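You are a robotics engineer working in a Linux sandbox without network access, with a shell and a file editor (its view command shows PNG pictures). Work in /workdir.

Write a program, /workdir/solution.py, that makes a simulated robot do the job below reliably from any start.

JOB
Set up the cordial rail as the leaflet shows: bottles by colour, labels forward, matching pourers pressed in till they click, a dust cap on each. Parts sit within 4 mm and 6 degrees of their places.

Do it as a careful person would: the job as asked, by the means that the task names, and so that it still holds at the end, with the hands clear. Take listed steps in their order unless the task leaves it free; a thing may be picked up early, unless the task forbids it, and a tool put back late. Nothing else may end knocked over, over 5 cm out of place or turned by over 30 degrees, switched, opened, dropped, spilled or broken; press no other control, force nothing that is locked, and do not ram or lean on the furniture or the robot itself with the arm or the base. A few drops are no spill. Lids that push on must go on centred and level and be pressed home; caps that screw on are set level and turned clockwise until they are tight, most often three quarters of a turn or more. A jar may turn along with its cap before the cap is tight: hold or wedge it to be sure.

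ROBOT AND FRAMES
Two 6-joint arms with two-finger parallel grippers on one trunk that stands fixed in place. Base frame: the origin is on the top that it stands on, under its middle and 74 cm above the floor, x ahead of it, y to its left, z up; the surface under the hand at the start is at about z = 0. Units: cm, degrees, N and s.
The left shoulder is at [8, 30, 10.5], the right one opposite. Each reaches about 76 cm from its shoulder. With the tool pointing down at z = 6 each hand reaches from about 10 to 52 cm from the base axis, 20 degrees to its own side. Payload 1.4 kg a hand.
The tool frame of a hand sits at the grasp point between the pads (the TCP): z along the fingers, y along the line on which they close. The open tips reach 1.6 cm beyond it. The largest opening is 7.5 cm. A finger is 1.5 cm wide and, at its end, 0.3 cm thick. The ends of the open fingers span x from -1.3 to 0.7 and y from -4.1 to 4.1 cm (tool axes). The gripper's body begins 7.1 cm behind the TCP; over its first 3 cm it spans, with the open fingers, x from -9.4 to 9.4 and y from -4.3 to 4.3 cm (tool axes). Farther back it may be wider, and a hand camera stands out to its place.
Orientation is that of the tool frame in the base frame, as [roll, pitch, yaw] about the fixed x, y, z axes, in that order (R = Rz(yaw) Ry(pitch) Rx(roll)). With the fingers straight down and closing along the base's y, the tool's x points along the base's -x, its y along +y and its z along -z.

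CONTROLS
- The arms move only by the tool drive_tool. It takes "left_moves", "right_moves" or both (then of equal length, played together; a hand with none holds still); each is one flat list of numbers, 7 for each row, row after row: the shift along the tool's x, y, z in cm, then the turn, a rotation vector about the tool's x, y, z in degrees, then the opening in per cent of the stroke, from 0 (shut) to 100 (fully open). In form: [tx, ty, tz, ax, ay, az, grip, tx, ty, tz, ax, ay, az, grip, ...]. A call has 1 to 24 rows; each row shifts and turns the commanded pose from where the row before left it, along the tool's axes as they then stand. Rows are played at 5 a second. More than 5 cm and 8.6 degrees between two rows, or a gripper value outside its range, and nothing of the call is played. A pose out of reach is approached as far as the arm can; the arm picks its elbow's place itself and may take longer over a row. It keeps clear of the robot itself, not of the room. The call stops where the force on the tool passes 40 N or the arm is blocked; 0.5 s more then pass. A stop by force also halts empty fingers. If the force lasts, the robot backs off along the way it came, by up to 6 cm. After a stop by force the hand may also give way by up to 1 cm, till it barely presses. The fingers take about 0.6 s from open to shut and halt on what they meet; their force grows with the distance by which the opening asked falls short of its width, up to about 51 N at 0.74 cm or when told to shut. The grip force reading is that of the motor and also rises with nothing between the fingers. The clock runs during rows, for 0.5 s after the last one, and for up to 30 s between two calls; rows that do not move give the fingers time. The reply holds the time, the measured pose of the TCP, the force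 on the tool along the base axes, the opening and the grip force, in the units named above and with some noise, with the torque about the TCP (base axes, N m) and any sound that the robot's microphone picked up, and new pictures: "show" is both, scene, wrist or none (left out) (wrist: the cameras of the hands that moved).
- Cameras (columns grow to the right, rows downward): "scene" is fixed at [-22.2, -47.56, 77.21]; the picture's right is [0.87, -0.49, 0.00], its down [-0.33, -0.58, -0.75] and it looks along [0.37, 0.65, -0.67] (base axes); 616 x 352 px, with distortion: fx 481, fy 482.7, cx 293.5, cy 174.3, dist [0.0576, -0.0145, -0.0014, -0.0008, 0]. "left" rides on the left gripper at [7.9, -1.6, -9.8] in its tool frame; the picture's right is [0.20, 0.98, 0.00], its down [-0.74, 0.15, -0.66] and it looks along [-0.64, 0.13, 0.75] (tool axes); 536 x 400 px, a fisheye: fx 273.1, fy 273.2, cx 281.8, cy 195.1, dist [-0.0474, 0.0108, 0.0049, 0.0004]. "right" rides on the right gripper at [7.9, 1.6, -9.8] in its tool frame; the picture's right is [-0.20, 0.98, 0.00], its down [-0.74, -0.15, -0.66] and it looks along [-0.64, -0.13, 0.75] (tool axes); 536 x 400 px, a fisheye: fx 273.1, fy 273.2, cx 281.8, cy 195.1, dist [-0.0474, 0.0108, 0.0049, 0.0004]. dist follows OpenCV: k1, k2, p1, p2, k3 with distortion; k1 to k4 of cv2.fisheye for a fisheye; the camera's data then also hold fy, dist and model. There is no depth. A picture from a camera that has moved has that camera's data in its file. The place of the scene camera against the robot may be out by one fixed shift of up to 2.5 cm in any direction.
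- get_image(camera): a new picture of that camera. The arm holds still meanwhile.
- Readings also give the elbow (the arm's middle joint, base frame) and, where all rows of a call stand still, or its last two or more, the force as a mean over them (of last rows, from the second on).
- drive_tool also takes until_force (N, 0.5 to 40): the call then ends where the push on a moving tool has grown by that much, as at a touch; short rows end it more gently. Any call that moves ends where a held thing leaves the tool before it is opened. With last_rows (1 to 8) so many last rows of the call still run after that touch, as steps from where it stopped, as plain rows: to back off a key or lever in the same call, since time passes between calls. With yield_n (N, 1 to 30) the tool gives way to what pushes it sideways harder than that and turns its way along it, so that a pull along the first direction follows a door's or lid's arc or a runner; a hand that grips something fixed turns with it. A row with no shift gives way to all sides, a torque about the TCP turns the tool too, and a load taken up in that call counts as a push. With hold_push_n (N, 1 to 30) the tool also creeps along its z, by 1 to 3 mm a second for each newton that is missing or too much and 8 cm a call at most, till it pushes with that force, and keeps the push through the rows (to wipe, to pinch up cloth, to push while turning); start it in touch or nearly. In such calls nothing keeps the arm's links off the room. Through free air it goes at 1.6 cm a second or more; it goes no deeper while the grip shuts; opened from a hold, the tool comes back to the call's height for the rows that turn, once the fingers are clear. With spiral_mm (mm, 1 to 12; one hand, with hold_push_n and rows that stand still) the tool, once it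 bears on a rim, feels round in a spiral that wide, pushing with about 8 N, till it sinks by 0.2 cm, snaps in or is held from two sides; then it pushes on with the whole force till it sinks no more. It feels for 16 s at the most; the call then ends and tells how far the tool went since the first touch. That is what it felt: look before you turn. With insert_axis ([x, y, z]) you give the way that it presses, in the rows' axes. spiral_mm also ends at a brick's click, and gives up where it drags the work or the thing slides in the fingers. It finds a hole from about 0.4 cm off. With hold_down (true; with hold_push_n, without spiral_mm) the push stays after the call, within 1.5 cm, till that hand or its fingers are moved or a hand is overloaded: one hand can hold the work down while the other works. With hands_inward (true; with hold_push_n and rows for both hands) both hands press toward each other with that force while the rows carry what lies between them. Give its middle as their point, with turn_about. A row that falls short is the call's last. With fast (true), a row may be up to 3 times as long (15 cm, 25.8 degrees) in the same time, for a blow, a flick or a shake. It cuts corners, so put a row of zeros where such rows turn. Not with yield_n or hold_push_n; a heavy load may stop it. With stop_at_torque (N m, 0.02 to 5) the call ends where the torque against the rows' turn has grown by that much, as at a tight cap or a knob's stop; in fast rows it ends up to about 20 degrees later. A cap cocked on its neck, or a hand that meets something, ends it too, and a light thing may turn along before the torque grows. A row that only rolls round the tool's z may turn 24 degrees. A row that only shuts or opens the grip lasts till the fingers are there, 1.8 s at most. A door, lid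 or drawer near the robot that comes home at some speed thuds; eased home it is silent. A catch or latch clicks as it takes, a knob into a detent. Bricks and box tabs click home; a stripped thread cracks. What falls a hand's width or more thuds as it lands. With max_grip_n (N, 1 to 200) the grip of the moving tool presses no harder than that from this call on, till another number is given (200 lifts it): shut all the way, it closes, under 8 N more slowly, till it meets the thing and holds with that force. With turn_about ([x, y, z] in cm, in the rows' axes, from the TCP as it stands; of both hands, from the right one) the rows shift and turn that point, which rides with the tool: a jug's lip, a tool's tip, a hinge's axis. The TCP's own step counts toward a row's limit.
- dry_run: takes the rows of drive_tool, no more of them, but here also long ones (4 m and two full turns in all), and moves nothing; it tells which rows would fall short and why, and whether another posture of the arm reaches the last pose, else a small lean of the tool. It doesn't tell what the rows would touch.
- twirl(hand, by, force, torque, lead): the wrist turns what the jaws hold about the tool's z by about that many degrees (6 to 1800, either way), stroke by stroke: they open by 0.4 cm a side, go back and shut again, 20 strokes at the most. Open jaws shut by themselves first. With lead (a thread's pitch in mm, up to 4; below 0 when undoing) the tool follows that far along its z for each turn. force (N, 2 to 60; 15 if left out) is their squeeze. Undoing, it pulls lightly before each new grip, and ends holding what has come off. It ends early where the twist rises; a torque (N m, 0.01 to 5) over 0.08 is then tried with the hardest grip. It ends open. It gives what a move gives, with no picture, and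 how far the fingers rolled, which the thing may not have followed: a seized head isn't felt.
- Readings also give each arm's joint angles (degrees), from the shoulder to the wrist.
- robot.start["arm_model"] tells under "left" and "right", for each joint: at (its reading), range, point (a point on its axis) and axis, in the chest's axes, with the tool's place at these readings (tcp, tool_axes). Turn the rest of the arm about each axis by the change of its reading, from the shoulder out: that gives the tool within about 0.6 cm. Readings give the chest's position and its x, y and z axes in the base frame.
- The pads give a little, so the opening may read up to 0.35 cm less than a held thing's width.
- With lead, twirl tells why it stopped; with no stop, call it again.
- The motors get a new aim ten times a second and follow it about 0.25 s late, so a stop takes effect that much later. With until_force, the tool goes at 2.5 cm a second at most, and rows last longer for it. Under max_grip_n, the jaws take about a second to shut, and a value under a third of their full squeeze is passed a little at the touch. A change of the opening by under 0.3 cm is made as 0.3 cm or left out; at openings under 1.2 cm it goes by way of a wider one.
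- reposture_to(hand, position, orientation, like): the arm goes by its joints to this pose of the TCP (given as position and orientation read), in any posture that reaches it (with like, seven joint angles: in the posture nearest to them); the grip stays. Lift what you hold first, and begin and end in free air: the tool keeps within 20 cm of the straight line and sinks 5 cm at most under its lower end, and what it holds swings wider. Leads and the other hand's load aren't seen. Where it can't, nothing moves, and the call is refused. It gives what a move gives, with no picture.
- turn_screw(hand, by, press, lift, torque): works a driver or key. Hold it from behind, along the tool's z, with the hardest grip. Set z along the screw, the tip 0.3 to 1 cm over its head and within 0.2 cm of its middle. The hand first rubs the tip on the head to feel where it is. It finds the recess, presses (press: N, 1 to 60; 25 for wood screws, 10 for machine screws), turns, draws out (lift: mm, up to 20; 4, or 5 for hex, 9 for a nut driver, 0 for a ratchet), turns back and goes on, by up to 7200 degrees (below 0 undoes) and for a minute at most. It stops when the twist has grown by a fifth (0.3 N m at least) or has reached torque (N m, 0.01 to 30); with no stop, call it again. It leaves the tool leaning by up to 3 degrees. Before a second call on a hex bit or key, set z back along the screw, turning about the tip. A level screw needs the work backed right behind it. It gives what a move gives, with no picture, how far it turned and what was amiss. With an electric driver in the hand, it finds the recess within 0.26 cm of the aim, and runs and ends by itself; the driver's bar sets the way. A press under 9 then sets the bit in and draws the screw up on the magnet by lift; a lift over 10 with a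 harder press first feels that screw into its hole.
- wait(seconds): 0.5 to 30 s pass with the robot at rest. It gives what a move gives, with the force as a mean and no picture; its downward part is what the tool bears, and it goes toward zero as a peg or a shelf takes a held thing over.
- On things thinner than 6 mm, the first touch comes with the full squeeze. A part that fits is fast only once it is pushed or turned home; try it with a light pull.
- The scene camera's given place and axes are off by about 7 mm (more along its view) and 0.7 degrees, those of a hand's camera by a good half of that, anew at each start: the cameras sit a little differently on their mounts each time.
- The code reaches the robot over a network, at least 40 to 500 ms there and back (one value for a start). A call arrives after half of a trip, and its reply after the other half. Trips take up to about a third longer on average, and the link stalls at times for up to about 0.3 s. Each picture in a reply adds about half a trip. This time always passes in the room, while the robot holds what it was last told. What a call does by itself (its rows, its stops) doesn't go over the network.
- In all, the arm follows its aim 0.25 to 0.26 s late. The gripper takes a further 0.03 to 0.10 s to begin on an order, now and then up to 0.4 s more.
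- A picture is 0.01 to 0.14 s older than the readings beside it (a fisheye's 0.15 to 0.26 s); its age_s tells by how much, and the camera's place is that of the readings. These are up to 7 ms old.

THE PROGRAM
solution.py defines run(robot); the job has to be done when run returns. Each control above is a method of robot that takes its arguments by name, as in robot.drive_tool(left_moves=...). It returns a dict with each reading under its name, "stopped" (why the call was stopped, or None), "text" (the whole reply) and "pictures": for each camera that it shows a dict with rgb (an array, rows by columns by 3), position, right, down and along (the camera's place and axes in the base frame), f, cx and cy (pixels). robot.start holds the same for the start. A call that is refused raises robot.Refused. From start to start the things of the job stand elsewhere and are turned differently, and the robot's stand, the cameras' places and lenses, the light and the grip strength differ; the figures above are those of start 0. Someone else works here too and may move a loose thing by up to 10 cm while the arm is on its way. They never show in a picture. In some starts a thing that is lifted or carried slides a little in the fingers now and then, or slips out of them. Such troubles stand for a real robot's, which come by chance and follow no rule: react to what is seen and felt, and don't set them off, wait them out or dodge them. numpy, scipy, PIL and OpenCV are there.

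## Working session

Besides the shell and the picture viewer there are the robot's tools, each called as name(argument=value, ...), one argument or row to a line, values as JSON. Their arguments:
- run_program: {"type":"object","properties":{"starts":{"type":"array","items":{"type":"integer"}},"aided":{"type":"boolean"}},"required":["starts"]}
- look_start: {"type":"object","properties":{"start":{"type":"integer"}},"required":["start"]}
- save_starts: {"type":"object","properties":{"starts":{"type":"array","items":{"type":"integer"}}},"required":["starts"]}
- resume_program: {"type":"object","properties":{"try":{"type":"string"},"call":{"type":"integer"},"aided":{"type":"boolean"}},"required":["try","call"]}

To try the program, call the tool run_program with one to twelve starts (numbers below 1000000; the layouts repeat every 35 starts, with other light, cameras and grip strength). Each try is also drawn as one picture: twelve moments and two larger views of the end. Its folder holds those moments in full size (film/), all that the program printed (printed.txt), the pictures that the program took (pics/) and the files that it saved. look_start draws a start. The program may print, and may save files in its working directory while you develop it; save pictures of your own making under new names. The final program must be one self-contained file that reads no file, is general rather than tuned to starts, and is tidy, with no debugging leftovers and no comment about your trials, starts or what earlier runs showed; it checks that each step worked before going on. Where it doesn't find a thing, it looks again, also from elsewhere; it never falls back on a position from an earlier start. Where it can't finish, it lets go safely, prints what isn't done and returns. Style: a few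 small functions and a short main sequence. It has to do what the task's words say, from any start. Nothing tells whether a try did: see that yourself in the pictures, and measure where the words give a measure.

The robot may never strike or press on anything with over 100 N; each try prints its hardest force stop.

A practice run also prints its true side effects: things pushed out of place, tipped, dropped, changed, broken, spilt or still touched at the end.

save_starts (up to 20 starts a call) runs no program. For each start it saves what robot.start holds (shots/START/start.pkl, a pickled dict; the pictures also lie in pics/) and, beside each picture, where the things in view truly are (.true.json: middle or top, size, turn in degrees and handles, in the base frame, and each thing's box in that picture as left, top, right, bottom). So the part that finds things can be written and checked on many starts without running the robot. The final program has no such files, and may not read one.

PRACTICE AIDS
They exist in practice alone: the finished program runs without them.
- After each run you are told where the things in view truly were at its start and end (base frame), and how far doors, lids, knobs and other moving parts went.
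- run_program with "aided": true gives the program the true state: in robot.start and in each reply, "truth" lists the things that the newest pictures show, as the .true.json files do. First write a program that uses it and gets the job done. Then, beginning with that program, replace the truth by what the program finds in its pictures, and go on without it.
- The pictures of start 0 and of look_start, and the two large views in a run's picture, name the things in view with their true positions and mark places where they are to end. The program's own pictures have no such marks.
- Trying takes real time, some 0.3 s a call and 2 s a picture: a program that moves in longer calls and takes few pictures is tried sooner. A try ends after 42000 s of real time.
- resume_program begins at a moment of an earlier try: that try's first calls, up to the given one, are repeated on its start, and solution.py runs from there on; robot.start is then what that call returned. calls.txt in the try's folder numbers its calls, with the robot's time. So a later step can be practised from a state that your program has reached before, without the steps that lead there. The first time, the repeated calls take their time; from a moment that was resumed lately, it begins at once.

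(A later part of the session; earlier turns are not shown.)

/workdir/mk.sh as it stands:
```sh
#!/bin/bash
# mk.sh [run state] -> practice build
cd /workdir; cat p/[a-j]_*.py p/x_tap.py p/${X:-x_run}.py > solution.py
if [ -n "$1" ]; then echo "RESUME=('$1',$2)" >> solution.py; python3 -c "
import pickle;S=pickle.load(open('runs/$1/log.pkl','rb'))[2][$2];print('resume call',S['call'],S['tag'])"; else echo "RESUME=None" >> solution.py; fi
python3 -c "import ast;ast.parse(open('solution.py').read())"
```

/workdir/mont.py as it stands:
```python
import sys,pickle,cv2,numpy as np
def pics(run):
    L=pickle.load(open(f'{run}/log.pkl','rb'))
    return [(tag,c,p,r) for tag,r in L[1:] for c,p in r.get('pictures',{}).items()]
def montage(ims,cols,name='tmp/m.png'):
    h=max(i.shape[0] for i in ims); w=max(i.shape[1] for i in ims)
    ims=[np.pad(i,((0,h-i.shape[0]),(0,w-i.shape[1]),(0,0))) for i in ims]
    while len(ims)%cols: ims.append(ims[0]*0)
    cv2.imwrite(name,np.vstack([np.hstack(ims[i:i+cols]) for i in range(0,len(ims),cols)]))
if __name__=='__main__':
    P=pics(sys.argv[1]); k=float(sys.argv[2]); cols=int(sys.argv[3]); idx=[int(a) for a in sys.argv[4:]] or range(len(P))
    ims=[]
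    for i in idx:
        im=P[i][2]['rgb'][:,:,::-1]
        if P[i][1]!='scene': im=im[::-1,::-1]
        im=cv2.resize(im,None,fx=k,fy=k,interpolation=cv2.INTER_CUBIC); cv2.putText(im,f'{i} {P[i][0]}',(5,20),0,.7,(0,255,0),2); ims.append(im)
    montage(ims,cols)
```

```bash
cd /workdir && cat p/h_handle.py p/i_main.py
```

```text
# ---------------------------------------------------------------- taking, giving and pressing

PROBES = ((0, 0), (0, 0), (0, -0.25), (0, 0.25), (0.25, 0), (-0.25, 0))
IN_HAND, LOOSE = np.array([0.4, 0.05, 0.4, 1, 3, 1]), np.array([1, 1, 0.5, 3, 3, 5])
SLIDES = [shift(x, 0, z) @ turn(Y, tilt) for x, z, tilt in product(*[np.linspace(-1.2, 1.2, 5)] * 2, range(-90, 91, 9))]
SEEN = 0.33


def refit(thing, view, spread=None):
    """Measures a resting thing anew, as the hand that took the picture sees it; tells whether it is there."""
    bench, before = view.arm.bench, thing.pose
    solids = bench.solids(thing) + (view.arm.held.solids() if view.arm.held else [])
    earlier = [other for other in bench.views if other.number >= thing.since and other is not view]
    views = nearest_views(earlier, thing.middle, solids, 4) + [view]
    spread = (FLAT if thing.upright else LYING) if spread is None else spread
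    share = (fit if thing.done else locate)(thing, views, spread, solids)[-1]
    note("refit", thing, view, share, likeness(thing, [view], solids))
    if share < SEEN:
        thing.pose = before
    return share >= SEEN


def refit_held(arm, views):
    """Measures how a thing sits in the fingers, in which it may have slid; a cap is oval in their squeeze."""
    def slid(slide):
        return replace(arm.held, pose=arm.tool @ slide @ arm.in_hand @ oval)

    def fitted(thing):
        if thing.kind == "bottle":
            locate(thing, views, (0.3, 0.3, 0.3, 1, 1, 8), solids, thing.pose @ shift(z=8))
        return fit(thing, views, IN_HAND, solids, arm.tool), thing.pose @ inv(oval)

    if not holding(arm):
        raise Setback(f"the {arm.held.name} has slipped out")
    squeeze, closing = (arm.held.kind == "cap") * max(1 - arm.gap / 1.8, 0), turn(Z, angle_of(*arm.in_hand[Y, 1::-1]))
    oval, solids = closing @ np.diag((1 - squeeze, 1 + squeeze, 1, 1)) @ inv(closing), arm.bench.solids()
    shares, pose = fitted(slid(np.eye(4)))
    if shares.min() < 0.45:
        likely = sorted(map(slid, SLIDES), key=lambda thing: -likeness(thing, views, solids))[:8]
        shares, pose = max([(shares + 0.05, pose), *map(fitted, likely)], key=lambda pair: pair[0].sum())
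        note("slid", replace(arm.held, pose=pose), views[-1], shares)
    arm.held.pose, arm.in_hand = pose, inv(arm.tool) @ pose
    for view in views:
        note("held" if view is views[-1] else "side", replace(arm.held, pose=pose @ oval), view, shares, arm.gap)
    return shares.mean() > SEEN


def holding(arm):
    return arm.held and abs(arm.gap - arm.held_by.width) < 0.25 + 0.15 * arm.held_by.width


def reach_for(move):
    """Brings the open fingers round a thing, measuring it twice on the way."""
    arm, thing, grip = move.arm, move.thing, move.grip
    planned, point = (level(thing.pose) if thing.upright else thing.pose) @ move.hold, apply(thing.pose, grip.height * UP)[0]

    def measured():
        if not refit(thing, look(arm), LOOSE if thing.place else None):
            thing.unsure, thing.since = not thing.place, arm.bench.looks
            raise Setback(f"the {thing.name} is not where it was")
        return shift(*apply(thing.pose, grip.height * UP)[0] - point) @ planned

    if move.cost == np.inf:
        raise Setback(f"no hand can get at the {thing.name}")
    arm.grip(grip.opening, grip.force)
    travel(arm, arm.solve(planned @ BACK), () if thing.place else (19, 12, 6))
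    tool = measured()
    arm.creep(tool @ BACK, 1.0, 0.2)
    arm.slide(tool @ shift(z=-1))
    arm.creep(measured(), 0.4, 0.1)


def grasp(move):
    arm, thing, grip = move.arm, move.thing, move.grip
    reach_for(move)
    arm.grip(0, grip.force)
    note("gripped", thing, None, arm.gap)
    pivot = inv(arm.tool) @ thing.pose @ shift(z=grip.height)
    squared = nudge(np.r_[pivot[:3, 3] * (1, 0, 1), np.degrees(np.cross(pivot[:3, Z], pivot[:3, Z] * (1, 0, 1)))])
    arm.held, arm.held_by, arm.in_hand = thing, grip, squared @ shift(*-pivot[:3, 3]) @ pivot @ shift(z=-grip.height)
    if not holding(arm):
        raise Setback(f"the {thing.name} is not between the fingers")
    if thing.kind == "bottle":
        arm.bear(BOTTLE_WEIGHT, arm.joints)


def carry(move):
    arm, thing = move.arm, move.thing
    grasp(move)
    thing.place, thing.moves, thing.clicked = None, thing.moves + 1, False
    arm.slide(LIFTS[thing.kind] @ arm.tool)
    refit_held(arm, [look(arm)])
    put(arm, move.place)


def trim(move):
    """Turns and centres a bottle in its pocket without lifting it out."""
    arm = move.arm
    grasp(move)
    look_at(arm.bench, [arm.held], [look(arm)])
    for _ in range(2):
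        if measure(arm, move.place):
            arm.creep(shift(z=0.1) @ move.place.pose @ inv(arm.in_hand), 0.3, 0.08)
    let_go(arm)


def press(move):
    grasp(move)
    push_home(move.arm)
    let_go(move.arm)


def measure(arm, place):
    """Measures the held thing, and any seat for it, which the other hand sees from the side; tells whether that worked."""
    if not place.seat:
        return refit_held(arm, [look(arm)])
    side, own = look(arm.other), look(arm)
    side.open &= ~hand_pixels(arm.other.lens, inv(side.pose) @ arm.tool, arm.gap)
    refit(place.seat, own)
    note("seat", place.seat, side)
    return refit_held(arm, [aligned(side, place.seat, arm.bench.solids(place.seat) + arm.held.solids()), own])


def hover(arm, places):
    """Brings the held thing over the handiest of the places; tells that place, and the thing's spin there."""
    thing, tools = arm.held, np.array([place.pose @ turn(Z, SPINS) @ inv(arm.in_hand) for place in places])
    costs = awkwardness(arm, thing, arm.held_by, tools) + label_costs(thing, SPINS) + strain(arm, thing, tools).clip(0, 10) / 5
    costs += [[place.cost] for place in places]
    if np.isinf(costs).all():
        raise Setback(f"the {thing.name} cannot be set down as it is held")
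    best = np.unravel_index(costs.argmin(), costs.shape)
    place, spin = places[best[0]], turn(Z, SPINS[best[1]])
    travel(arm, arm.solve(LIFTS[thing.kind] @ tools[best]))
    if place.seat:
        look_at(arm.bench, [replace(thing, pose=place.pose @ spin), thing], [look(arm)])
    return place, spin


def lower(arm, place, aside):
    """Lines the held thing up over its place, so much aside, and lets it down; tells whether it went in."""
    def over(height):
        return shift(z=height) @ place.pose @ aside @ inv(arm.in_hand)

    for height, tolerance in ((place.entry + 0.9, 0.2), (place.entry + 0.35, 0.08)) if place.seat else ((1.0, 0.3),):
        unseen = not measure(arm, place) and place.seat
        if unseen or norm(twist(inv(arm.tool) @ over(height))[3:]) > 15:
            return False
        arm.creep(over(height), 0.5, tolerance)
    bind = BINDS[arm.held.kind] if place.seat else 0
    for step in arm.line_to(over(bind), 0.35):
        arm.correct(step)
        if (arm.tool - step)[Z, 3] > 0.7:
            break
    seen = measure(arm, place)
    off = (arm.held.pose - place.pose)[:3, 3]
    note("down", arm.held, None, off, arm.lead)
    return not place.seat or (seen and off[Z] < bind + 0.9 and norm(off[:2]) < 0.7 and arm.held.pose[Z, Z] > 0.97)


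def push_home(arm):
    """Presses the held thing straight down into its seat, harder and harder, till it clicks or gives way."""
    thing, start = arm.held, arm.joints
    sink = arm.solve(shift(z=-np.clip((thing.pose - thing.place.pose)[Z, 3], 0.2, 1.2)) @ arm.tool) - start
    arm.heading = np.sign(sink) * (np.abs(sink) > 0.2 * np.abs(sink).max())
    for force in range(3, PRESS_FORCES[thing.kind] + 1, 3):
        off = (thing.pose - thing.place.pose)[:3, 3]
        if holding(arm) and not thing.clicked and off[Z] > -1 and norm(off[:2]) < 1.3:
            arm.bear(-force, start + sink * min(1, force / 21))
    note("press", thing, None, arm.load, thing.clicked, off, arm.aim - arm.motors, arm.gap)


def put(arm, place=None):
    """Sets the held thing down at a place, or else wherever that is handy, presses it home in a seat, and lets go."""
    thing, places = arm.held, [place] if place else list(spare_places(arm.bench, arm.held, (0, 0, 0.4, 0.7, 1, 2)))
    for probe in PROBES:
        place, spin = hover(arm, places)
        if lower(arm, place, shift(*probe) @ spin):
            thing.place = place.seat and place
            if thing.place and thing.kind in PRESS_GRIPS and strain(arm, thing, arm.tool) < 8:
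                park(arm.other)
                arm.grip(0, PRESS_GRIPS[thing.kind].force)
                push_home(arm)
            return let_go(arm)
        arm.slide(shift(z=max(0.3, (LIFTS[thing.kind] @ place.pose - thing.pose)[Z, 3])) @ arm.tool)
    raise Setback(f"the {thing.name} does not go in")


def let_go(arm):
    arm.relax()
    thing, arm.held = arm.held, None
    thing.since = arm.bench.looks
    arm.grip(arm.held_by.opening, 10)
    refit(thing, look(arm), LOOSE)
    arm.slide(arm.tool @ BACK)


def recover(arm):
    """Frees a hand after a setback: it eases off, backs away, and puts what it still carries on the table."""
    thing, bench = arm.held, arm.bench
    if thing and (thing.place or not holding(arm)):
        arm.relax()
        arm.take_command()
        arm.held, thing.since = None, bench.looks
        if not thing.place:
            lose(bench, thing)
        arm.grip(max(arm.gap + 1.8, arm.held_by.opening), 10)
    solids = KEEP_OUT + bench.solids() + limbs(arm.other, arm.other.joints)
    if clearance(arm, arm.joints[None], solids, arm.gap, arm.held, arm.in_hand) < 3:
        back_off(arm, solids)
    arm.take_command()
    if arm.held:
        put(arm)


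def lose(bench, thing):
    """Takes a thing, and all that sat on it, to have fallen onto the table somewhere below."""
    thing.pose = shift(z=(not thing.upright) - thing.pose[Z, 3]) @ thing.pose
    thing.unsure, thing.place, thing.done = True, None, False
    for rider in bench.things:
        if rider.place and rider.place.seat is thing:
            lose(bench, rider)


# ---------------------------------------------------------------- the job

SURVEY = (((-40, 103, 80, 0, -15), (95, 60, 25, -10, -45, -75)),
          ((-27, 100, 78, 25, -105), (-35, 10, 55, 100, 135)),
          ((-22, 92, 70, -28, 108), (75, 30, -15, -60)))
PARTS = [*product(("bottle", "pourer"), range(len(COLOURS)), (1,)), ("cap", DARK, len(COLOURS))]
SEATED = np.array([0.15, 0.15, 0.3, 0.7, 0.7, 10])
TOLERANCES, MOST_TRIES, MOST_STEPS = (0.33, 0.28, 3.5), 12, 80


def rise(arm):
    """Lifts the hand straight up over all that may stand on the table, tilting it outward as far as it must."""
    start, swing, path = arm.tool, turn(Z, arm.joints[0]), []
    for z in np.arange(start[Z, 3] + 1, 27):
        tools = swing @ turn(Y, -np.arange(60.0)) @ inv(swing) @ start
        tools[:, :3, 3] = *start[:2, 3], z
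        joints = joints_for(arm.base, tools)
        path.append(joints[arm.leeway(joints).clip(None, 3).argmax()])
    arm.follow(path, pace=2.0)
    arm.follow([np.r_[arm.joints[0], -30, 80, 60, 0, 0], mirrored(arm, PARKED)])
    arm.take_command()


def sweep(arm, aside=0.0):
    """Pictures of all the table round an arm, from above everything on it."""
    views = []
    for posture, swings in SURVEY:
        for swing in swings:
            arm.follow([mirrored(arm, (swing + aside, *posture))], pace=4.0)
            views.append(look(arm))
    arm.follow([mirrored(arm, PARKED)], pace=4.0)
    return views


def find_missing(bench, plan):
    for kind, colour, count in PARTS:
        count -= sum((thing.kind, thing.colour) == (kind, colour) for thing in bench.things)
        if count:
            found = find_things(plan, kind, colour, count, bench.fixtures, bench.solids())
            bench.things += [replace(thing, since=plan.views[0].number) for thing in found]


def take_stock(bench):
    """Looks over the whole table, calibrates the arms on these pictures and finds everything in them."""
    for arm in bench.arms:
        rise(arm)
    for arm in bench.arms:
        arm.tip_pixels = find_fingertips(sweep(arm))
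    pairs = matches(bench.views)
    calibrate(bench.arms, bench.views, pairs)
    for arm in bench.arms:
        arm.table_colour = table_colour([view for view in bench.views if view.arm is arm])
    plan = Plan(list(bench.views))
    rail = find_rail(plan)
    bench.fixtures = {"rail": rail, "holder": find_holder(plan), "leaflet": find_leaflet(rail, spots(bench.views, pairs))}
    find_missing(bench, plan)
    if len(bench.things) < sum(count for *_, count in PARTS):
        search(bench)


def search(bench):
    """Looks over the whole table again, from other places, for what is missing or may have moved."""
    clear_hands(bench)
    bench.things = [thing for thing in bench.things if not thing.unsure]
    find_missing(bench, Plan([view for arm in bench.arms for view in sweep(arm, -RANDOM.uniform(5, 25))]))


def examine(bench, thing):
    """Finds a loose thing anew, from nearby and from two sides."""
    thing.unsure, views = True, []
    for _ in range(3):
        views.append(look_at(bench, [thing], views))
        solids = bench.solids(thing)
        found = find_things(Plan(views, thing.middle[:2], (16, 16)), thing.kind, thing.colour, 1, bench.fixtures, solids)
        note("examine", found[0] if found else thing, views[-1], len(found))
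        if found:
            thing.pose = found[0].pose
        if found and len(views) > 1:
            if thing.kind == "cap" and not thing.upright:
                find_open_end(thing, views + [look_at(bench, [thing], [])], solids)
            thing.unsure, thing.since, holder = False, views[0].number, replace(bench.fixtures["holder"])
            if fit(holder, views, FLAT, bench.solids(bench.fixtures["holder"])).min() > 0.55:
                bench.fixtures["holder"] = holder
            return
    search(bench)
    raise Setback(f"the {thing.name} had to be searched for")


def stack_of(bench, bottle):
    """A bottle and what has been put on it, from the bottom up."""
    return [thing for kind in BULK for thing in bench.things if thing.kind == kind and thing.base is bottle]


def misfit(thing):
    """How far a thing is from its place: sideways and upward in cm, and about its axis in degrees if it has a label."""
    off = thing.middle - replace(thing, pose=thing.place.pose).middle
    return norm(off[:2]), off[Z], abs(twist(inv(thing.place.pose) @ thing.pose)[5]) * (thing.kind == "bottle")


def judge(bench, thing, views):
    """Measures a thing against its seat and marks whether it is as it should be; tells whether it is there at all."""
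    seat, seated = thing.place.seat, replace(thing, pose=thing.place.pose)
    share = locate(seated, [aligned(view, seat, bench.solids(seat)) for view in views], SEATED, bench.solids(thing)).mean()
    note("inspect", seated, views[-1], share, np.array(misfit(seated)), wrap(angle_of(seated.pose[Y, X], seated.pose[X, X]) + 90))
    thing.done = share > 0.42 and np.less(misfit(seated), TOLERANCES).all() and (thing.kind != "pourer" or thing.clicked)
    if share > 0.42:
        thing.pose = seated.pose
    return share > 0.42 or refit(thing, views[-1], LOOSE)


def inspect(bench, bottle):
    """Looks at a pocket from two sides, and again if something seems amiss, and judges the parts in it."""
    rail, stack, views = bench.fixtures["rail"], stack_of(bench, bottle), []
    for _ in range(2):
        for _ in range(2):
            views.append(look_at(bench, stack, views))
        fit(rail, views, (1, 1, 0.3, 0.01, 0.01, 0.3), bench.solids(rail), bottle.place.pose)
        missing = [thing for thing in stack if not judge(bench, thing, views)]
        if all(thing.done for thing in stack):
            break
    for thing in missing:
        lose(bench, thing)


def places_for(bench, kind):
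    """Where the things of a kind belong: bottles behind their tags, pourers in bottles of their colour, caps on pourers."""
    rail, seats = bench.fixtures["rail"], [thing for thing in bench.things if thing.place]
    if kind == "bottle":
        return [Place(shift(0, y, POCKET_FLOOR) @ turn(Z, 180), rail, 3.0, colour) for y, colour in zip(POCKETS, rail.tags)]
    if kind == "pourer":
        return [Place(shift(z=14.5), seat, 2.0, seat.colour) for seat in seats if seat.kind == "bottle"]
    return [Place(shift(z=3.2), seat, 4.4) for seat in seats if seat.kind == "pourer"]


def first_of(bench, pairs, places):
    """Of pairs of a thing and a place, the one that is easiest now and would suffer most from waiting."""
    urgency = crowding(bench, pairs[0][0].kind, places)
    return min(pairs, key=lambda pair: min(plan_move(bench, *pair).cost, 14) + 3 * pair[0].tries - urgency[places.index(pair[1])])


def advance(bench, kind, places):
    """Works on the thing that is easiest to bring to one of the places."""
    for thing in bench.things:
        if thing.unsure:
            examine(bench, thing)
    pairs = ([(thing, thing.place) for thing in bench.things if thing.place in places]
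             or [(thing, place) for thing, place in product(bench.things, places)
                 if (thing.kind, thing.colour, thing.place) == (kind, place.colour, None)])
    if not pairs:
        bench.tries += places
        return search(bench)
    thing, place = first_of(bench, pairs, places)
    thing.tries += 1
    bench.tries.append(place)
    aside, high, turned = misfit(thing) if thing.place else (np.inf,) * 3
    if not thing.place:
        examine(bench, thing)
    if kind != "bottle" and aside < 0.8:
        press(plan_press(bench, thing))
    else:
        move = plan_clearing(bench, thing) or plan_move(bench, thing, place, detours=turned > 15)
        note("move", move.thing, None, move.cost, move.arm.name, GRIPS[move.thing.kind].index(move.grip), round(180 - angle_of(-move.hold[Z, X], move.hold[Z, Z]) % 360), move.place is place)
        (trim if move.place and high < 1 and turned < 15 else carry)(move)
    if thing.place:
        inspect(bench, thing.base)


def next_places(bench):
    """The kind of thing whose turn it is, in the leaflet's order, and its places that are not right yet."""
    filled = [thing.place for thing in bench.things if thing.done]
    for kind in BULK:
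        if places := [place for place in places_for(bench, kind) if place not in filled and bench.tries.count(place) < MOST_TRIES]:
            return kind, places
    return None


def review(bench):
    """Inspects every pocket once more."""
    for bottle in [thing for thing in bench.things if thing.kind == "bottle" and thing.place]:
        attempt(inspect, bench, bottle)


def undone(bench):
    """The parts that are not as the leaflet shows."""
    done = [(thing.base.colour, thing.kind) for thing in bench.things if thing.done]
    return [f"the {kind} of the {name} cordial" for (colour, name), kind in product(enumerate(COLOURS), BULK) if (colour, kind) not in done]


def clear_hands(bench):
    for arm in bench.arms:
        park(arm)


def attempt(step, bench, *arguments):
    """Takes a step; if it meets with a setback, the hands are freed for the next."""
    try:
        step(bench, *arguments)
    except Setback as setback:
        print(f"Setback: {setback}")
        note("setback", None, None, str(setback))
        bench.busy.mishaps.append(bench.busy.tool)
        for _ in range(6):
            try:
                for arm in (bench.busy, bench.busy.other):
                    recover(arm)
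                return
            except Setback as further:
                print(f"While freeing the hands: {further}")


def run(robot):
    bench = Bench(robot)
    attempt(take_stock, bench)
    work(bench)


def work(bench):
    for _ in range(MOST_STEPS):
        if not (task := bench.fixtures and next_places(bench)):
            break
        state(bench, task[0])
        attempt(advance, bench, *task)
        if not next_places(bench):
            review(bench)
    attempt(clear_hands, bench)
    print("Not done: " + ", ".join(undone(bench)) if undone(bench) else "The rail is set up.")
```

```bash
cd /workdir && cat p/x_tap.py p/x_run.py n.py v.py w.py hu.py sb.py
```

```text
import pickle,sys,time,traceback,os
np.set_printoptions(precision=2,suppress=True,linewidth=200)
class Tap:
    def __init__(s,robot):
        global TAP; TAP=s
        s.known={}; s.V=[]; s.r=robot; s.start=robot.start; s.Refused=robot.Refused; s.log=[('start',{},s.strip(robot.start))]; s.notes=[]; s.states=[]; s.t0=time.time()
    def strip(s,r):
        if 'truth' in r: r={**r,'truth':[s.known.setdefault(repr(t),t) for t in ({a:b for a,b in t.items() if 'box' not in a} for t in r['truth'])]}
        return {k:({c:{a:b for a,b in p.items() if a!='rgb'} for c,p in v.items()} if k=='pictures' else v) for k,v in r.items()}
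    def __getattr__(s,n):
        def f(**k):
            r=getattr(s.r,n)(**k); s.log.append((n,k,s.strip(r))); return r
        return f
def tdump(t): return t and {k:(v.copy() if isinstance(v,np.ndarray) else v) for k,v in vars(t).items() if not isinstance(v,Place)}
def note(tag,thing=None,view=None,*a):
    if view and view.exact: thing=replace(thing,pose=view.tool@view.arm.mount@inv(view.pose)@thing.pose)
    TAP.notes.append((len(TAP.log)-1,tag,tdump(thing),view and view.index,a))
_init=View.__init__
def _vinit(s,*a):
    s.meta={}; _init(s,*a); s.index=s.number; s.meta.update(arm=s.arm.name,bent=s.bent,gap=s.gap,call=len(TAP.log)-1,run=None,truth=TAP.log[-1][2].get('truth')); TAP.V.append(s.meta)
_place=View.place
def _vplace(s,play): _place(s,play); s.meta['play']=play
View.place=_vplace
View.__init__=_vinit
def state(bench,tag=''):
    TAP.states.append(dict(call=len(TAP.log)-1,tag=tag,n=len(bench.views),things=[tdump(t) for t in bench.things],fix=[tdump(t) for t in bench.fixtures.values()],
      extra={},
      places=[t.place and (t.place.offset,bench.things.index(t.place.seat) if t.place.seat in bench.things else -1,t.place.entry,t.place.colour) for t in bench.things],
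      arms=[{**{k:v for k,v in vars(a).items() if k not in('robot','bench','held','lens','held_by')},'held':bench.things.index(a.held) if a.held in bench.things else None,'held_by':a.held_by and vars(a.held_by)} for a in bench.arms]))
def save(bench):
    V=TAP.V
    pickle.dump((TAP.log,TAP.notes,TAP.states,V,{a.name:a.lens for a in bench.arms}),open('log.pkl','wb'))
def restore(robot,S,V,lens):
    robot.start={**robot.start,'pictures':lens}; bench=Bench(robot)
    def th(d): t=Thing.__new__(Thing); vars(t).update(pickle.loads(pickle.dumps(d))); return t
    bench.things=[th(d) for d in S['things']]; bench.fixtures={d['kind']:th(d) for d in S['fix']}; vars(bench).update(S['extra'])
    for a,d in zip(bench.arms,S['arms']): vars(a).update(d); a.held=None if d['held'] is None else bench.things[d['held']]; a.held_by=a.held_by and Grip(**{k:v for k,v in a.held_by.items() if k in Grip.__dataclass_fields__})
    for t,p in zip(bench.things,S.get('places',())): t.place=p and Place(p[0],bench.things[p[1]] if p[1]>=0 else bench.fixtures['rail'],*p[2:])
    if 'opened' in globals(): bench.views=[]
    for d in V:
        v=View.__new__(View); vars(v).update(d); v.meta={k:x for k,x in d.items() if k!='rgb'}; TAP.V.append(v.meta); v.arm=bench.arms[d['arm']=='right']; v.features=v.tints=None; v.exact=False; v.index=v.number=bench.looks; v.place(v.play); bench.looks+=1
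        if 'opened' in globals() or v.rgb.size>9: bench.views.append(v)
    return bench
import glob
def load5(run): return pickle.load(open(f'/workdir/runs/{run}/log.pkl','rb'))
def with_pics(run,log,V):
    F={}
    for cam in BASES:
        fs=sorted(glob.glob(f'/workdir/runs/{run}/pics/*_{cam}.png'),key=lambda f:int(os.path.basename(f).split('_')[0]))
        cs=[i for i,l in enumerate(log) if i and cam in l[2].get('pictures',{})]; F[cam]=dict(zip(cs[::-1],fs[::-1]))
    for d in V:
        d['run']=d['run'] or F[d['arm']].get(d['call']); d['rgb']=None
    for d in V if 'opened' in globals() else V[-30:]: d['rgb']=cv2.imread(d['run'])[:,:,::-1].copy() if d['run'] and os.path.exists(d['run']) else np.zeros((1,1,3),np.uint8)
    return V
def resumed(robot,run,k):
    log,notes,S,V,lens=load5(run); return restore(robot,S[k],with_pics(run,log,V[:S[k]['n']]),lens)
import builtins,collections
SAID=collections.Counter()
def print(s): SAID[s.replace('Setback: ','').replace('; the commanded pose is now the measured one','')]+=1
def run(robot):
    robot=Tap(robot); bench=resumed(robot,*RESUME) if RESUME else Bench(robot)
    try:
        if not RESUME: attempt(take_stock,bench); state(bench,'stock')
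        work(bench)
    except Exception: print(traceback.format_exc()[-600:])
    finally: builtins.print(' | '.join(f'{k} x{n}' if n>1 else k for k,n in SAID.items())); state(bench,'end'); save(bench)
exec(open('/workdir/dev.py').read()); ALL()
notes_of(sys.argv[1],*map(int,sys.argv[2:4]),tags=sys.argv[4:] or None)
exec(open('/workdir/dev.py').read()); ALL()
full(sys.argv[1],list(map(int,sys.argv[2:])),1)
# w.py RUN views... : full views with the model of all things as they were at the last state before
exec(open('/workdir/dev.py').read()); ALL()
run=sys.argv[1]; vis=list(map(int,sys.argv[2:])); B,log,notes=opened(run); S=load5(run)[2]; ims=[]
for vi in vis:
    v=B.views[vi]; s=[s for s in S if s['n']<=vi][-1]; im=v.rgb.copy()
    for d in s['fix']+s['things']:
        t=mkthing(d)
        if t.kind in BULK: P=apply(t.pose,outline(t,v.eye)[0])
        else: P=np.vstack([apply(so.pose,np.linspace(a,b,40)*so.half) for so in t.solids()[:2] for a,b in combinations(product((-1,1),repeat=3),2) if sum(np.array(a)!=b)==1])
        dots(im,v.pixels(P[(P-v.eye)@v.pose[:3,2]>0]),r=.4)
    ims.append(im)
show(ims,3,1,labels=vis)
# hu.py RUN call [back]: what led to a call
exec(open('/workdir/dev.py').read()); ALL()
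run,c=sys.argv[1],int(sys.argv[2]); b=int(sys.argv[3]) if len(sys.argv)>3 else 3
log,notes=load5(run)[:2]
print(run,[(n[0],n[1],n[2] and mkthing(n[2]).name,*map(fm,n[4][:5])) for n in notes if n[0]<=c and n[1] in('move','gripped','down','press')][-2:])
for i in range(c-b,c+1):
    n,a,r=log[i]
    if n=='drive_tool':
        h='left' if 'left_moves' in a else 'right'; R=np.reshape(a[h+'_moves'],(-1,7)); print('  ',i,len(R),R[:,:6].sum(0).round(1),r[h+'_joint angles'],r[h+'_position'],r[h+'_force'],r[h+'_finger_gap'],r.get('heard',''))
    else: print('  ',i,n)
# sb.py PATTERN RUN... : the notes before each setback that matches
exec(open('/workdir/dev.py').read()); ALL()
import re
K=int(os.environ.get('K',2))
for run in sys.argv[2:]:
    log,notes,S,V,_=load5(run); notes=[n for n in notes if n[1] not in('lag','state','seat','side')]
    def line(n):
        c,tag,d,vi,a=n; s=f'{tag}'+(f' v{vi}' if vi is not None else '')+' '+' '.join(map(fm,a))
        if vi is not None and d and V[vi]['truth']:
            try: u,e,an=versus(mkthing(d),true_things(V[vi]['truth'])); s+=f" z{u.t['centre'][2]} t{u.t['tilt']}/{np.degrees(np.arccos(min(1,d['pose'][2,2]))):.0f} e{norm(e):.1f}"
            except ValueError: pass
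        return s
    for i,n in enumerate(notes):
        if n[1]=='setback' and re.search(sys.argv[1],n[4][0]):
            mv=[m for m in notes[:i] if m[1]=='move'][-1]
            print(run[4:],n[0],n[4][0][4:44],'|',line(mv),'|',' | '.join(line(m) for m in notes[i-K:i] if m is not mv))
```

```bash
cd /workdir && cat dev.py; OMP_NUM_THREADS=1 python3 n.py 027_start13 180 240 | head -50
```

```text
import pickle,glob,sys,os,time,json
from mont import montage
def use(*parts):
    for n in parts: exec(compile(open(f'/workdir/p/{n}.py').read(),f'p/{n}.py','exec'),globals())
use('a_geom')
np.set_printoptions(precision=2,suppress=True,linewidth=220)
def load(run): return pickle.load(open(f'runs/{run}/log.pkl','rb'))
_P={}
def pic(run,call,cam):
    if (run,cam) not in _P:
        fs=sorted(glob.glob(f'runs/{run}/pics/*_{cam}.png'),key=lambda f:int(os.path.basename(f).split('_')[0]))
        _P[run,cam]=dict(zip([i for i,l in enumerate(load(run)[0]) if cam in l[2].get('pictures',{})],fs))
    return cv2.imread(_P[run,cam][call])[:,:,::-1].copy()
def truth(log):
    T=[]
    for _,_,r in log:
        for t in r.get('truth',[]):
            if 'centre' in t and not any(u['name']==t['name'] and norm(np.subtract(u['centre'],t['centre']))<.8 for u in T): T.append(t)
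    return T
def show(ims,cols,k=1,flip=True,labels=None):
    out=[]
    for i,im in enumerate(ims):
        im=im[:,:,::-1]
        if flip: im=im[::-1,::-1]
        im=cv2.resize(im,None,fx=k,fy=k,interpolation=cv2.INTER_CUBIC if k>1 else cv2.INTER_AREA); cv2.putText(im,str(labels[i] if labels else i),(4,16),0,.5,(0,255,0),1); out.append(im)
    montage(out,cols)
class Fake:
    def __init__(s,run,log):
        s.start=dict(log[0][2]); s.start['pictures']={c:{**p,'rgb':pic(run,0,c)} for c,p in s.start['pictures'].items()}
def survey_views(run):
    log,notes=load(run); R=Fake(run,log); arms={h:Arm(R,h,None) for h in BASES}; V=[]
    for a in arms.values(): a.first_bent=a.bent; a.errors=np.zeros(15)
    for n in notes:
        if n[1]=='view':
            a=arms[n[2]]; a.motors,a.heading,a.gap=n[3:6]; V.append(View(a,pic(run,n[0],n[2])))
    return list(arms.values()),V,truth(log)
S8=[f'008_start{s}' for s in (0,1,2,3,4,5,6,7,8,9,11)]
def calibrated(run,again=False):
    arms,V,T=survey_views(run); f=f'runs/{run}/cal2.pkl'
    for a in arms: a.tip_pixels=find_fingertips([v for v in V if v.arm is a])
    if again or not os.path.exists(f):
        calibrate(arms,V); pickle.dump(([a.errors for a in arms],[v.play for v in V]),open(f,'wb'))
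    E,Pl=pickle.load(open(f,'rb'))
    for a,e in zip(arms,E): a.set_errors(e)
    for v,p in zip(V,Pl): v.place(p)
    return arms,V,T
NAMES={'cherry':0,'red':0,'lemon':1,'yellow':1,'mint':2,'green':2,'violet':3,'purple':3}
def crop(v,at,half,n=240,img=None):
    a=np.array(at)-v.eye; d=norm(a); a=a/d; r=unit(np.cross(a,UP)); dn=np.cross(a,r); f=n/2/half*d
    yy,xx=np.mgrid[:n,:n]; W=a+((xx-n/2)[...,None]*r+(yy-n/2)[...,None]*dn)/f
    u=v.pixels(v.eye+W).astype(np.float32); im=cv2.remap(v.rgb if img is None else img,u,None,cv2.INTER_CUBIC)
    def pr(Y): Y=(np.array(Y)-v.eye)@np.c_[r,dn,a]; return Y[...,:2]/Y[...,2:]*f+n/2
    return im,pr
def dots(im,px,c=(0,255,255),r=1):
    for p in np.reshape(px,(-1,2)):
        if np.isfinite(p).all() and abs(p).max()<5000: cv2.circle(im,(int(p[0]*16),int(p[1]*16)),int(r*16),c,-1,cv2.LINE_AA,4)
def side(v,at,zr,half=4,k=40,step=1):
    at=np.array([at[0],at[1],0.]); r=unit(np.cross(at-v.eye,UP)); xs=np.arange(-half,half,1/k); zs=np.arange(zr[1],zr[0],-1/k)
    im=cv2.remap(v.rgb,v.pixels(at+xs[None,:,None]*r+zs[:,None,None]*UP).astype(np.float32),None,cv2.INTER_CUBIC)
    for z in np.arange(np.ceil(zr[0]),zr[1],step):
        cv2.putText(im,f'{z:g}',(0,int((zr[1]-z)*k)+3),0,.4,(0,0,255),1)
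        for x in np.arange(-half+1,half,step): dots(im,np.array([(x+half)*k,(zr[1]-z)*k]))
    return im
def xyz(T): return np.r_[T[:3,3],angle_of(T[1,0],T[0,0])]
def true_things(T):
    out=[]
    for t in T:
        w=t['name'].split(); k=w[-1]
        if k in BULK:
            th=Thing(k,shift(*t['centre'])@turn(Z,t['yaw'])@turn(Y,t['tilt'] if t['tilt']>30 else 0)@shift(z=-BULK[k][-1][1]/2),NAMES.get(w[0],DARK)); th.t=t; out.append(th)
    return out
def versus(th,TT):
    u=min([u for u in TT if u.name==th.name],key=lambda u:norm(u.middle-th.middle)); c=u.pose[:3,2]@th.pose[:3,2]
    return u,th.middle-u.middle,np.degrees(np.arccos(np.clip(abs(c) if th.kind=='cap' else c,-1,1)))
def draw(th,v,half=6,n=200,txt=''):
    im,pr=crop(v,th.middle if th.kind in BULK else th.pose[:3,3],half,n); dots(im,pr(apply(th.pose,outline(th,v.eye)[0])),r=.5); cv2.putText(im,txt,(4,n-6),0,.45,(255,0,0),1); return im
def ALL(): use(*[os.path.basename(f)[:-3] for f in sorted(glob.glob('/workdir/p/[b-j]_*.py'))],'x_tap')
def mkthing(d): t=Thing.__new__(Thing); vars(t).update(pickle.loads(pickle.dumps(d))); return t
def opened(run,k=-1):
    log,notes,S,V,lens=load5(run); R=type('R',(),{})(); R.start=log[0][2]; R.Refused=Exception
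    return restore(Tap(R),S[k],with_pics(run,log,V if k==-1 else V[:S[k]['n']]),lens),log,notes
def fm(x): return f'{x:.2f}' if isinstance(x,float) else str(x)
def notes_of(run,lo=0,hi=9999,tags=None):
    B,log,notes=opened(run)
    for c,tag,d,vi,a in notes:
        if lo<=c<=hi and (not tags or tag in tags):
            s=f'{c} {tag} '+(mkthing(d).name if d else '')+(f' v{vi}' if vi is not None else '')+' '+' '.join(map(fm,a))
            if vi is not None and d and B.views[vi].truth:
                try: u,e,an=versus(mkthing(d),true_things(B.views[vi].truth)); s+=f" | true {u.t['centre']} t{u.t['tilt']} y{u.t['yaw']:.0f} err {e} tilt {np.degrees(np.arccos(min(1,d['pose'][2,2]))):.1f}"
                except ValueError: pass
            print(s)
    return B,log,notes
def full(run,vis,k=1.15,cols=3):
    B,log,notes=opened(run); M={vi:cv2.resize(B.views[vi].rgb,None,fx=k,fy=k,interpolation=cv2.INTER_CUBIC) for vi in vis}
    for c,tag,d,vi,a in notes:
        if vi in vis and d: t=mkthing(d); v=B.views[vi]; dots(M[vi],(v.pixels(apply(t.pose,outline(t,v.eye)[0]))+.5)*k-.5,r=.6)
    show(list(M.values()),cols,labels=vis)
188 inspect yellow bottle v74 0.78 [ 0.29 -0.04  0.74] -89.55 | true [36.2, -0.9, 8.8] t0 y-89 err [ 0.    0.01 -0.15] tilt 1.5
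188 state  2 bottle 870 57 197
194 examine purple bottle v75 1 | true [9.8, -7.1, 2.6] t90 y-76 err [-0.4  -0.35  0.32] tilt 87.8
197 examine purple bottle v76 1 | true [9.8, -7.1, 2.6] t90 y-76 err [-0.37 -0.17  0.47] tilt 87.1
197 move purple bottle 19.91 right 0 -50 False
210 refit purple bottle v80 0.68 0.29834425 | true [9.8, -7.1, 2.6] t90 y-76 err [-0.17  0.24  0.29] tilt 89.4
213 lag  0.20
214 refit purple bottle v81 0.50 0.18196079 | true [9.8, -7.1, 2.6] t90 y-76 err [-0.19  0.17  0.24] tilt 89.0
215 lag  0.04
216 lag  0.11
222 gripped purple bottle 5.18
224 setback  stopped in row 7 (right hand): the held thing left the tool; the commanded pose is now the measured one
232 state  3 end 1040 69 197
```

```bash
cd /workdir && export OMP_NUM_THREADS=1; python3 hu.py 027_start13 232 14 | cut -c1-260; python3 v.py 027_start13 75 76 80 81; ls runs/027_start13 runs/027_start13/film; grep -n "" runs/027_start13/calls.txt | tail -14 | cut -c1-200
```

```text
027_start13 [(197, 'move', 'purple bottle', '19.91', 'right', '0', '-50', 'False'), (222, 'gripped', 'purple bottle', '5.18')]
   218 3 [-0.   0.1  0.1 -0.2 -0.1  0.3] [94.6, -27.1, 0.0, 152.9, 32.6, 124.7, 78.6] [10.19, -8.36, 2.36] [-5.1, -3.8, 7.4] 7.01 
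   219 3 [-0.4  0.   0.1  0.1 -1.2  1. ] [94.6, -27.1, 0.0, 152.9, 32.5, 124.8, 78.6] [10.2, -8.32, 2.37] [-4.3, -3.6, 7.8] 7.01 
   220 3 [-0.1  0.   0.1 -0.  -0.3  0.6] [94.6, -27.1, 0.0, 152.9, 32.4, 124.8, 78.7] [10.21, -8.3, 2.4] [-3.0, -3.9, 9.9] 7.03 
   221 3 [-0.  -0.   0.1  0.1 -0.3  0.2] [94.7, -27.1, 0.0, 152.9, 32.5, 124.9, 79.1] [10.23, -8.29, 2.4] [-3.8, -5.7, 10.1] 7.01 
   222 4 [0. 0. 0. 0. 0. 0.] [94.4, -26.5, 0.0, 153.3, 31.2, 125.3, 79.8] [10.42, -8.06, 2.22] [-0.5, -0.7, 2.8] 5.18 
   223 4 [-0.6  1.2 -0.2 -2.  -1.4  1.9] [94.5, -26.4, 0.0, 153.3, 31.0, 125.3, 80.0] [10.35, -8.0, 2.22] [-0.9, -2.3, 1.5] 5.18 
   224 10 [-3.5  2.1 -4.1 -0.8 -0.1  0.8] [94.3, -30.6, 0.0, 145.7, 40.0, 126.5, 80.2] [10.72, -7.15, 6.76] [0.0, -0.5, -2.3] 1.7 
   225 3 [ 0.  -0.1  0.   0.1  0.  -0.2] [94.4, -30.5, 0.0, 145.7, 40.2, 126.6, 80.2] [10.68, -7.22, 6.69] [-0.5, 0.4, -0.3] 0.0 
   226 reposture_to
   227 4 [0. 0. 0. 0. 0. 0.] [94.4, -30.5, 0.0, 145.7, 40.2, 126.6, 80.2] [10.67, -7.22, 6.69] [0.3, -0.5, 0.6] 7.01 
   228 11 [-2.1 -1.6 -4.8 -0.5 -1.   0.2] [99.2, -39.3, 0.0, 141.1, 57.3, 128.3, 85.3] [9.82, -10.72, 10.06] [1.6, 1.0, -0.7] 7.01 
   229 reposture_to
   230 reposture_to
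   231 24 [-51.9 -12.7   1.7  15.8 -75.   -4.5] [-15.6, -48.5, 0.0, 118.9, 8.4, 95.5, 10.4] [32.44, -38.23, 42.26] [0.4, 0.1, -1.8] 7.01 
   232 8 [ -8.3  -7.7  -0.1  12.2 -16.  -19.4] [-35.0, -49.9, 0.0, 115.7, -2.9, 90.1, -3.0] [26.38, -44.59, 50.09] [0.1, 0.6, -2.0] 7.01 
runs/027_start13:
calls.txt
film
film.png
log.pkl
pics
printed.txt
solution.py

runs/027_start13/film:
00_0s.png
01_44s.png
02_81s.png
03_119s.png
04_208s.png
05_289s.png
06_444s.png
07_620s.png
08_812s.png
09_955s.png
10_1125s.png
11_1283s.png
632:632 1259.3 s drive_tool
633:633 1260.5 s drive_tool
634:634 1261.7 s drive_tool
635:635 1263.9 s drive_tool
636:636 1265.3 s drive_tool
637:637 1267.4 s drive_tool
638:638 1268.5 s drive_tool
639:639 1269.3 s reposture_to
640:640 1271.1 s drive_tool
641:641 1273.9 s drive_tool
642:642 1274.7 s reposture_to
643:643 1275.5 s reposture_to
644:644 1280.9 s drive_tool
645:645 1283.1 s drive_tool
```

View /workdir/tmp/m.png

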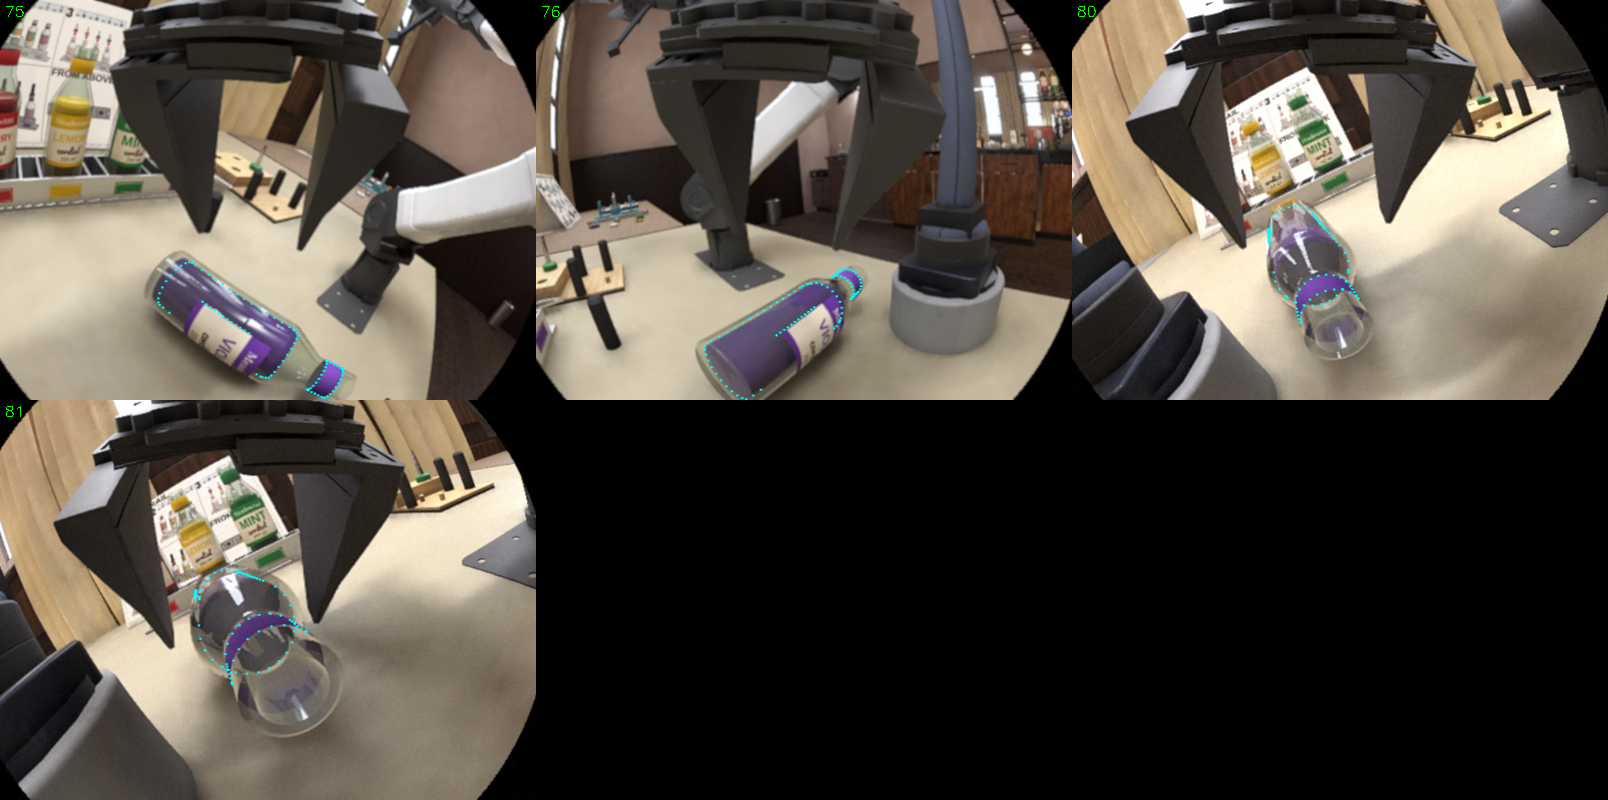

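```bash
cd /workdir && ./mk.sh && tail -3 solution.py && grep -n "MOST_STEPS" solution.py && df -h . | tail -1 && du -sh runs
```

```text
    except Exception: print(traceback.format_exc()[-600:])
    finally: builtins.print(' | '.join(f'{k} x{n}' if n>1 else k for k,n in SAID.items())); state(bench,'end'); save(bench)
RESUME=None
1581:TOLERANCES, MOST_TRIES, MOST_STEPS = (0.33, 0.28, 3.5), 12, 80
1791:    for _ in range(MOST_STEPS):
/dev/vda        252G  1.9G   80G   3% /
336M	runs
```

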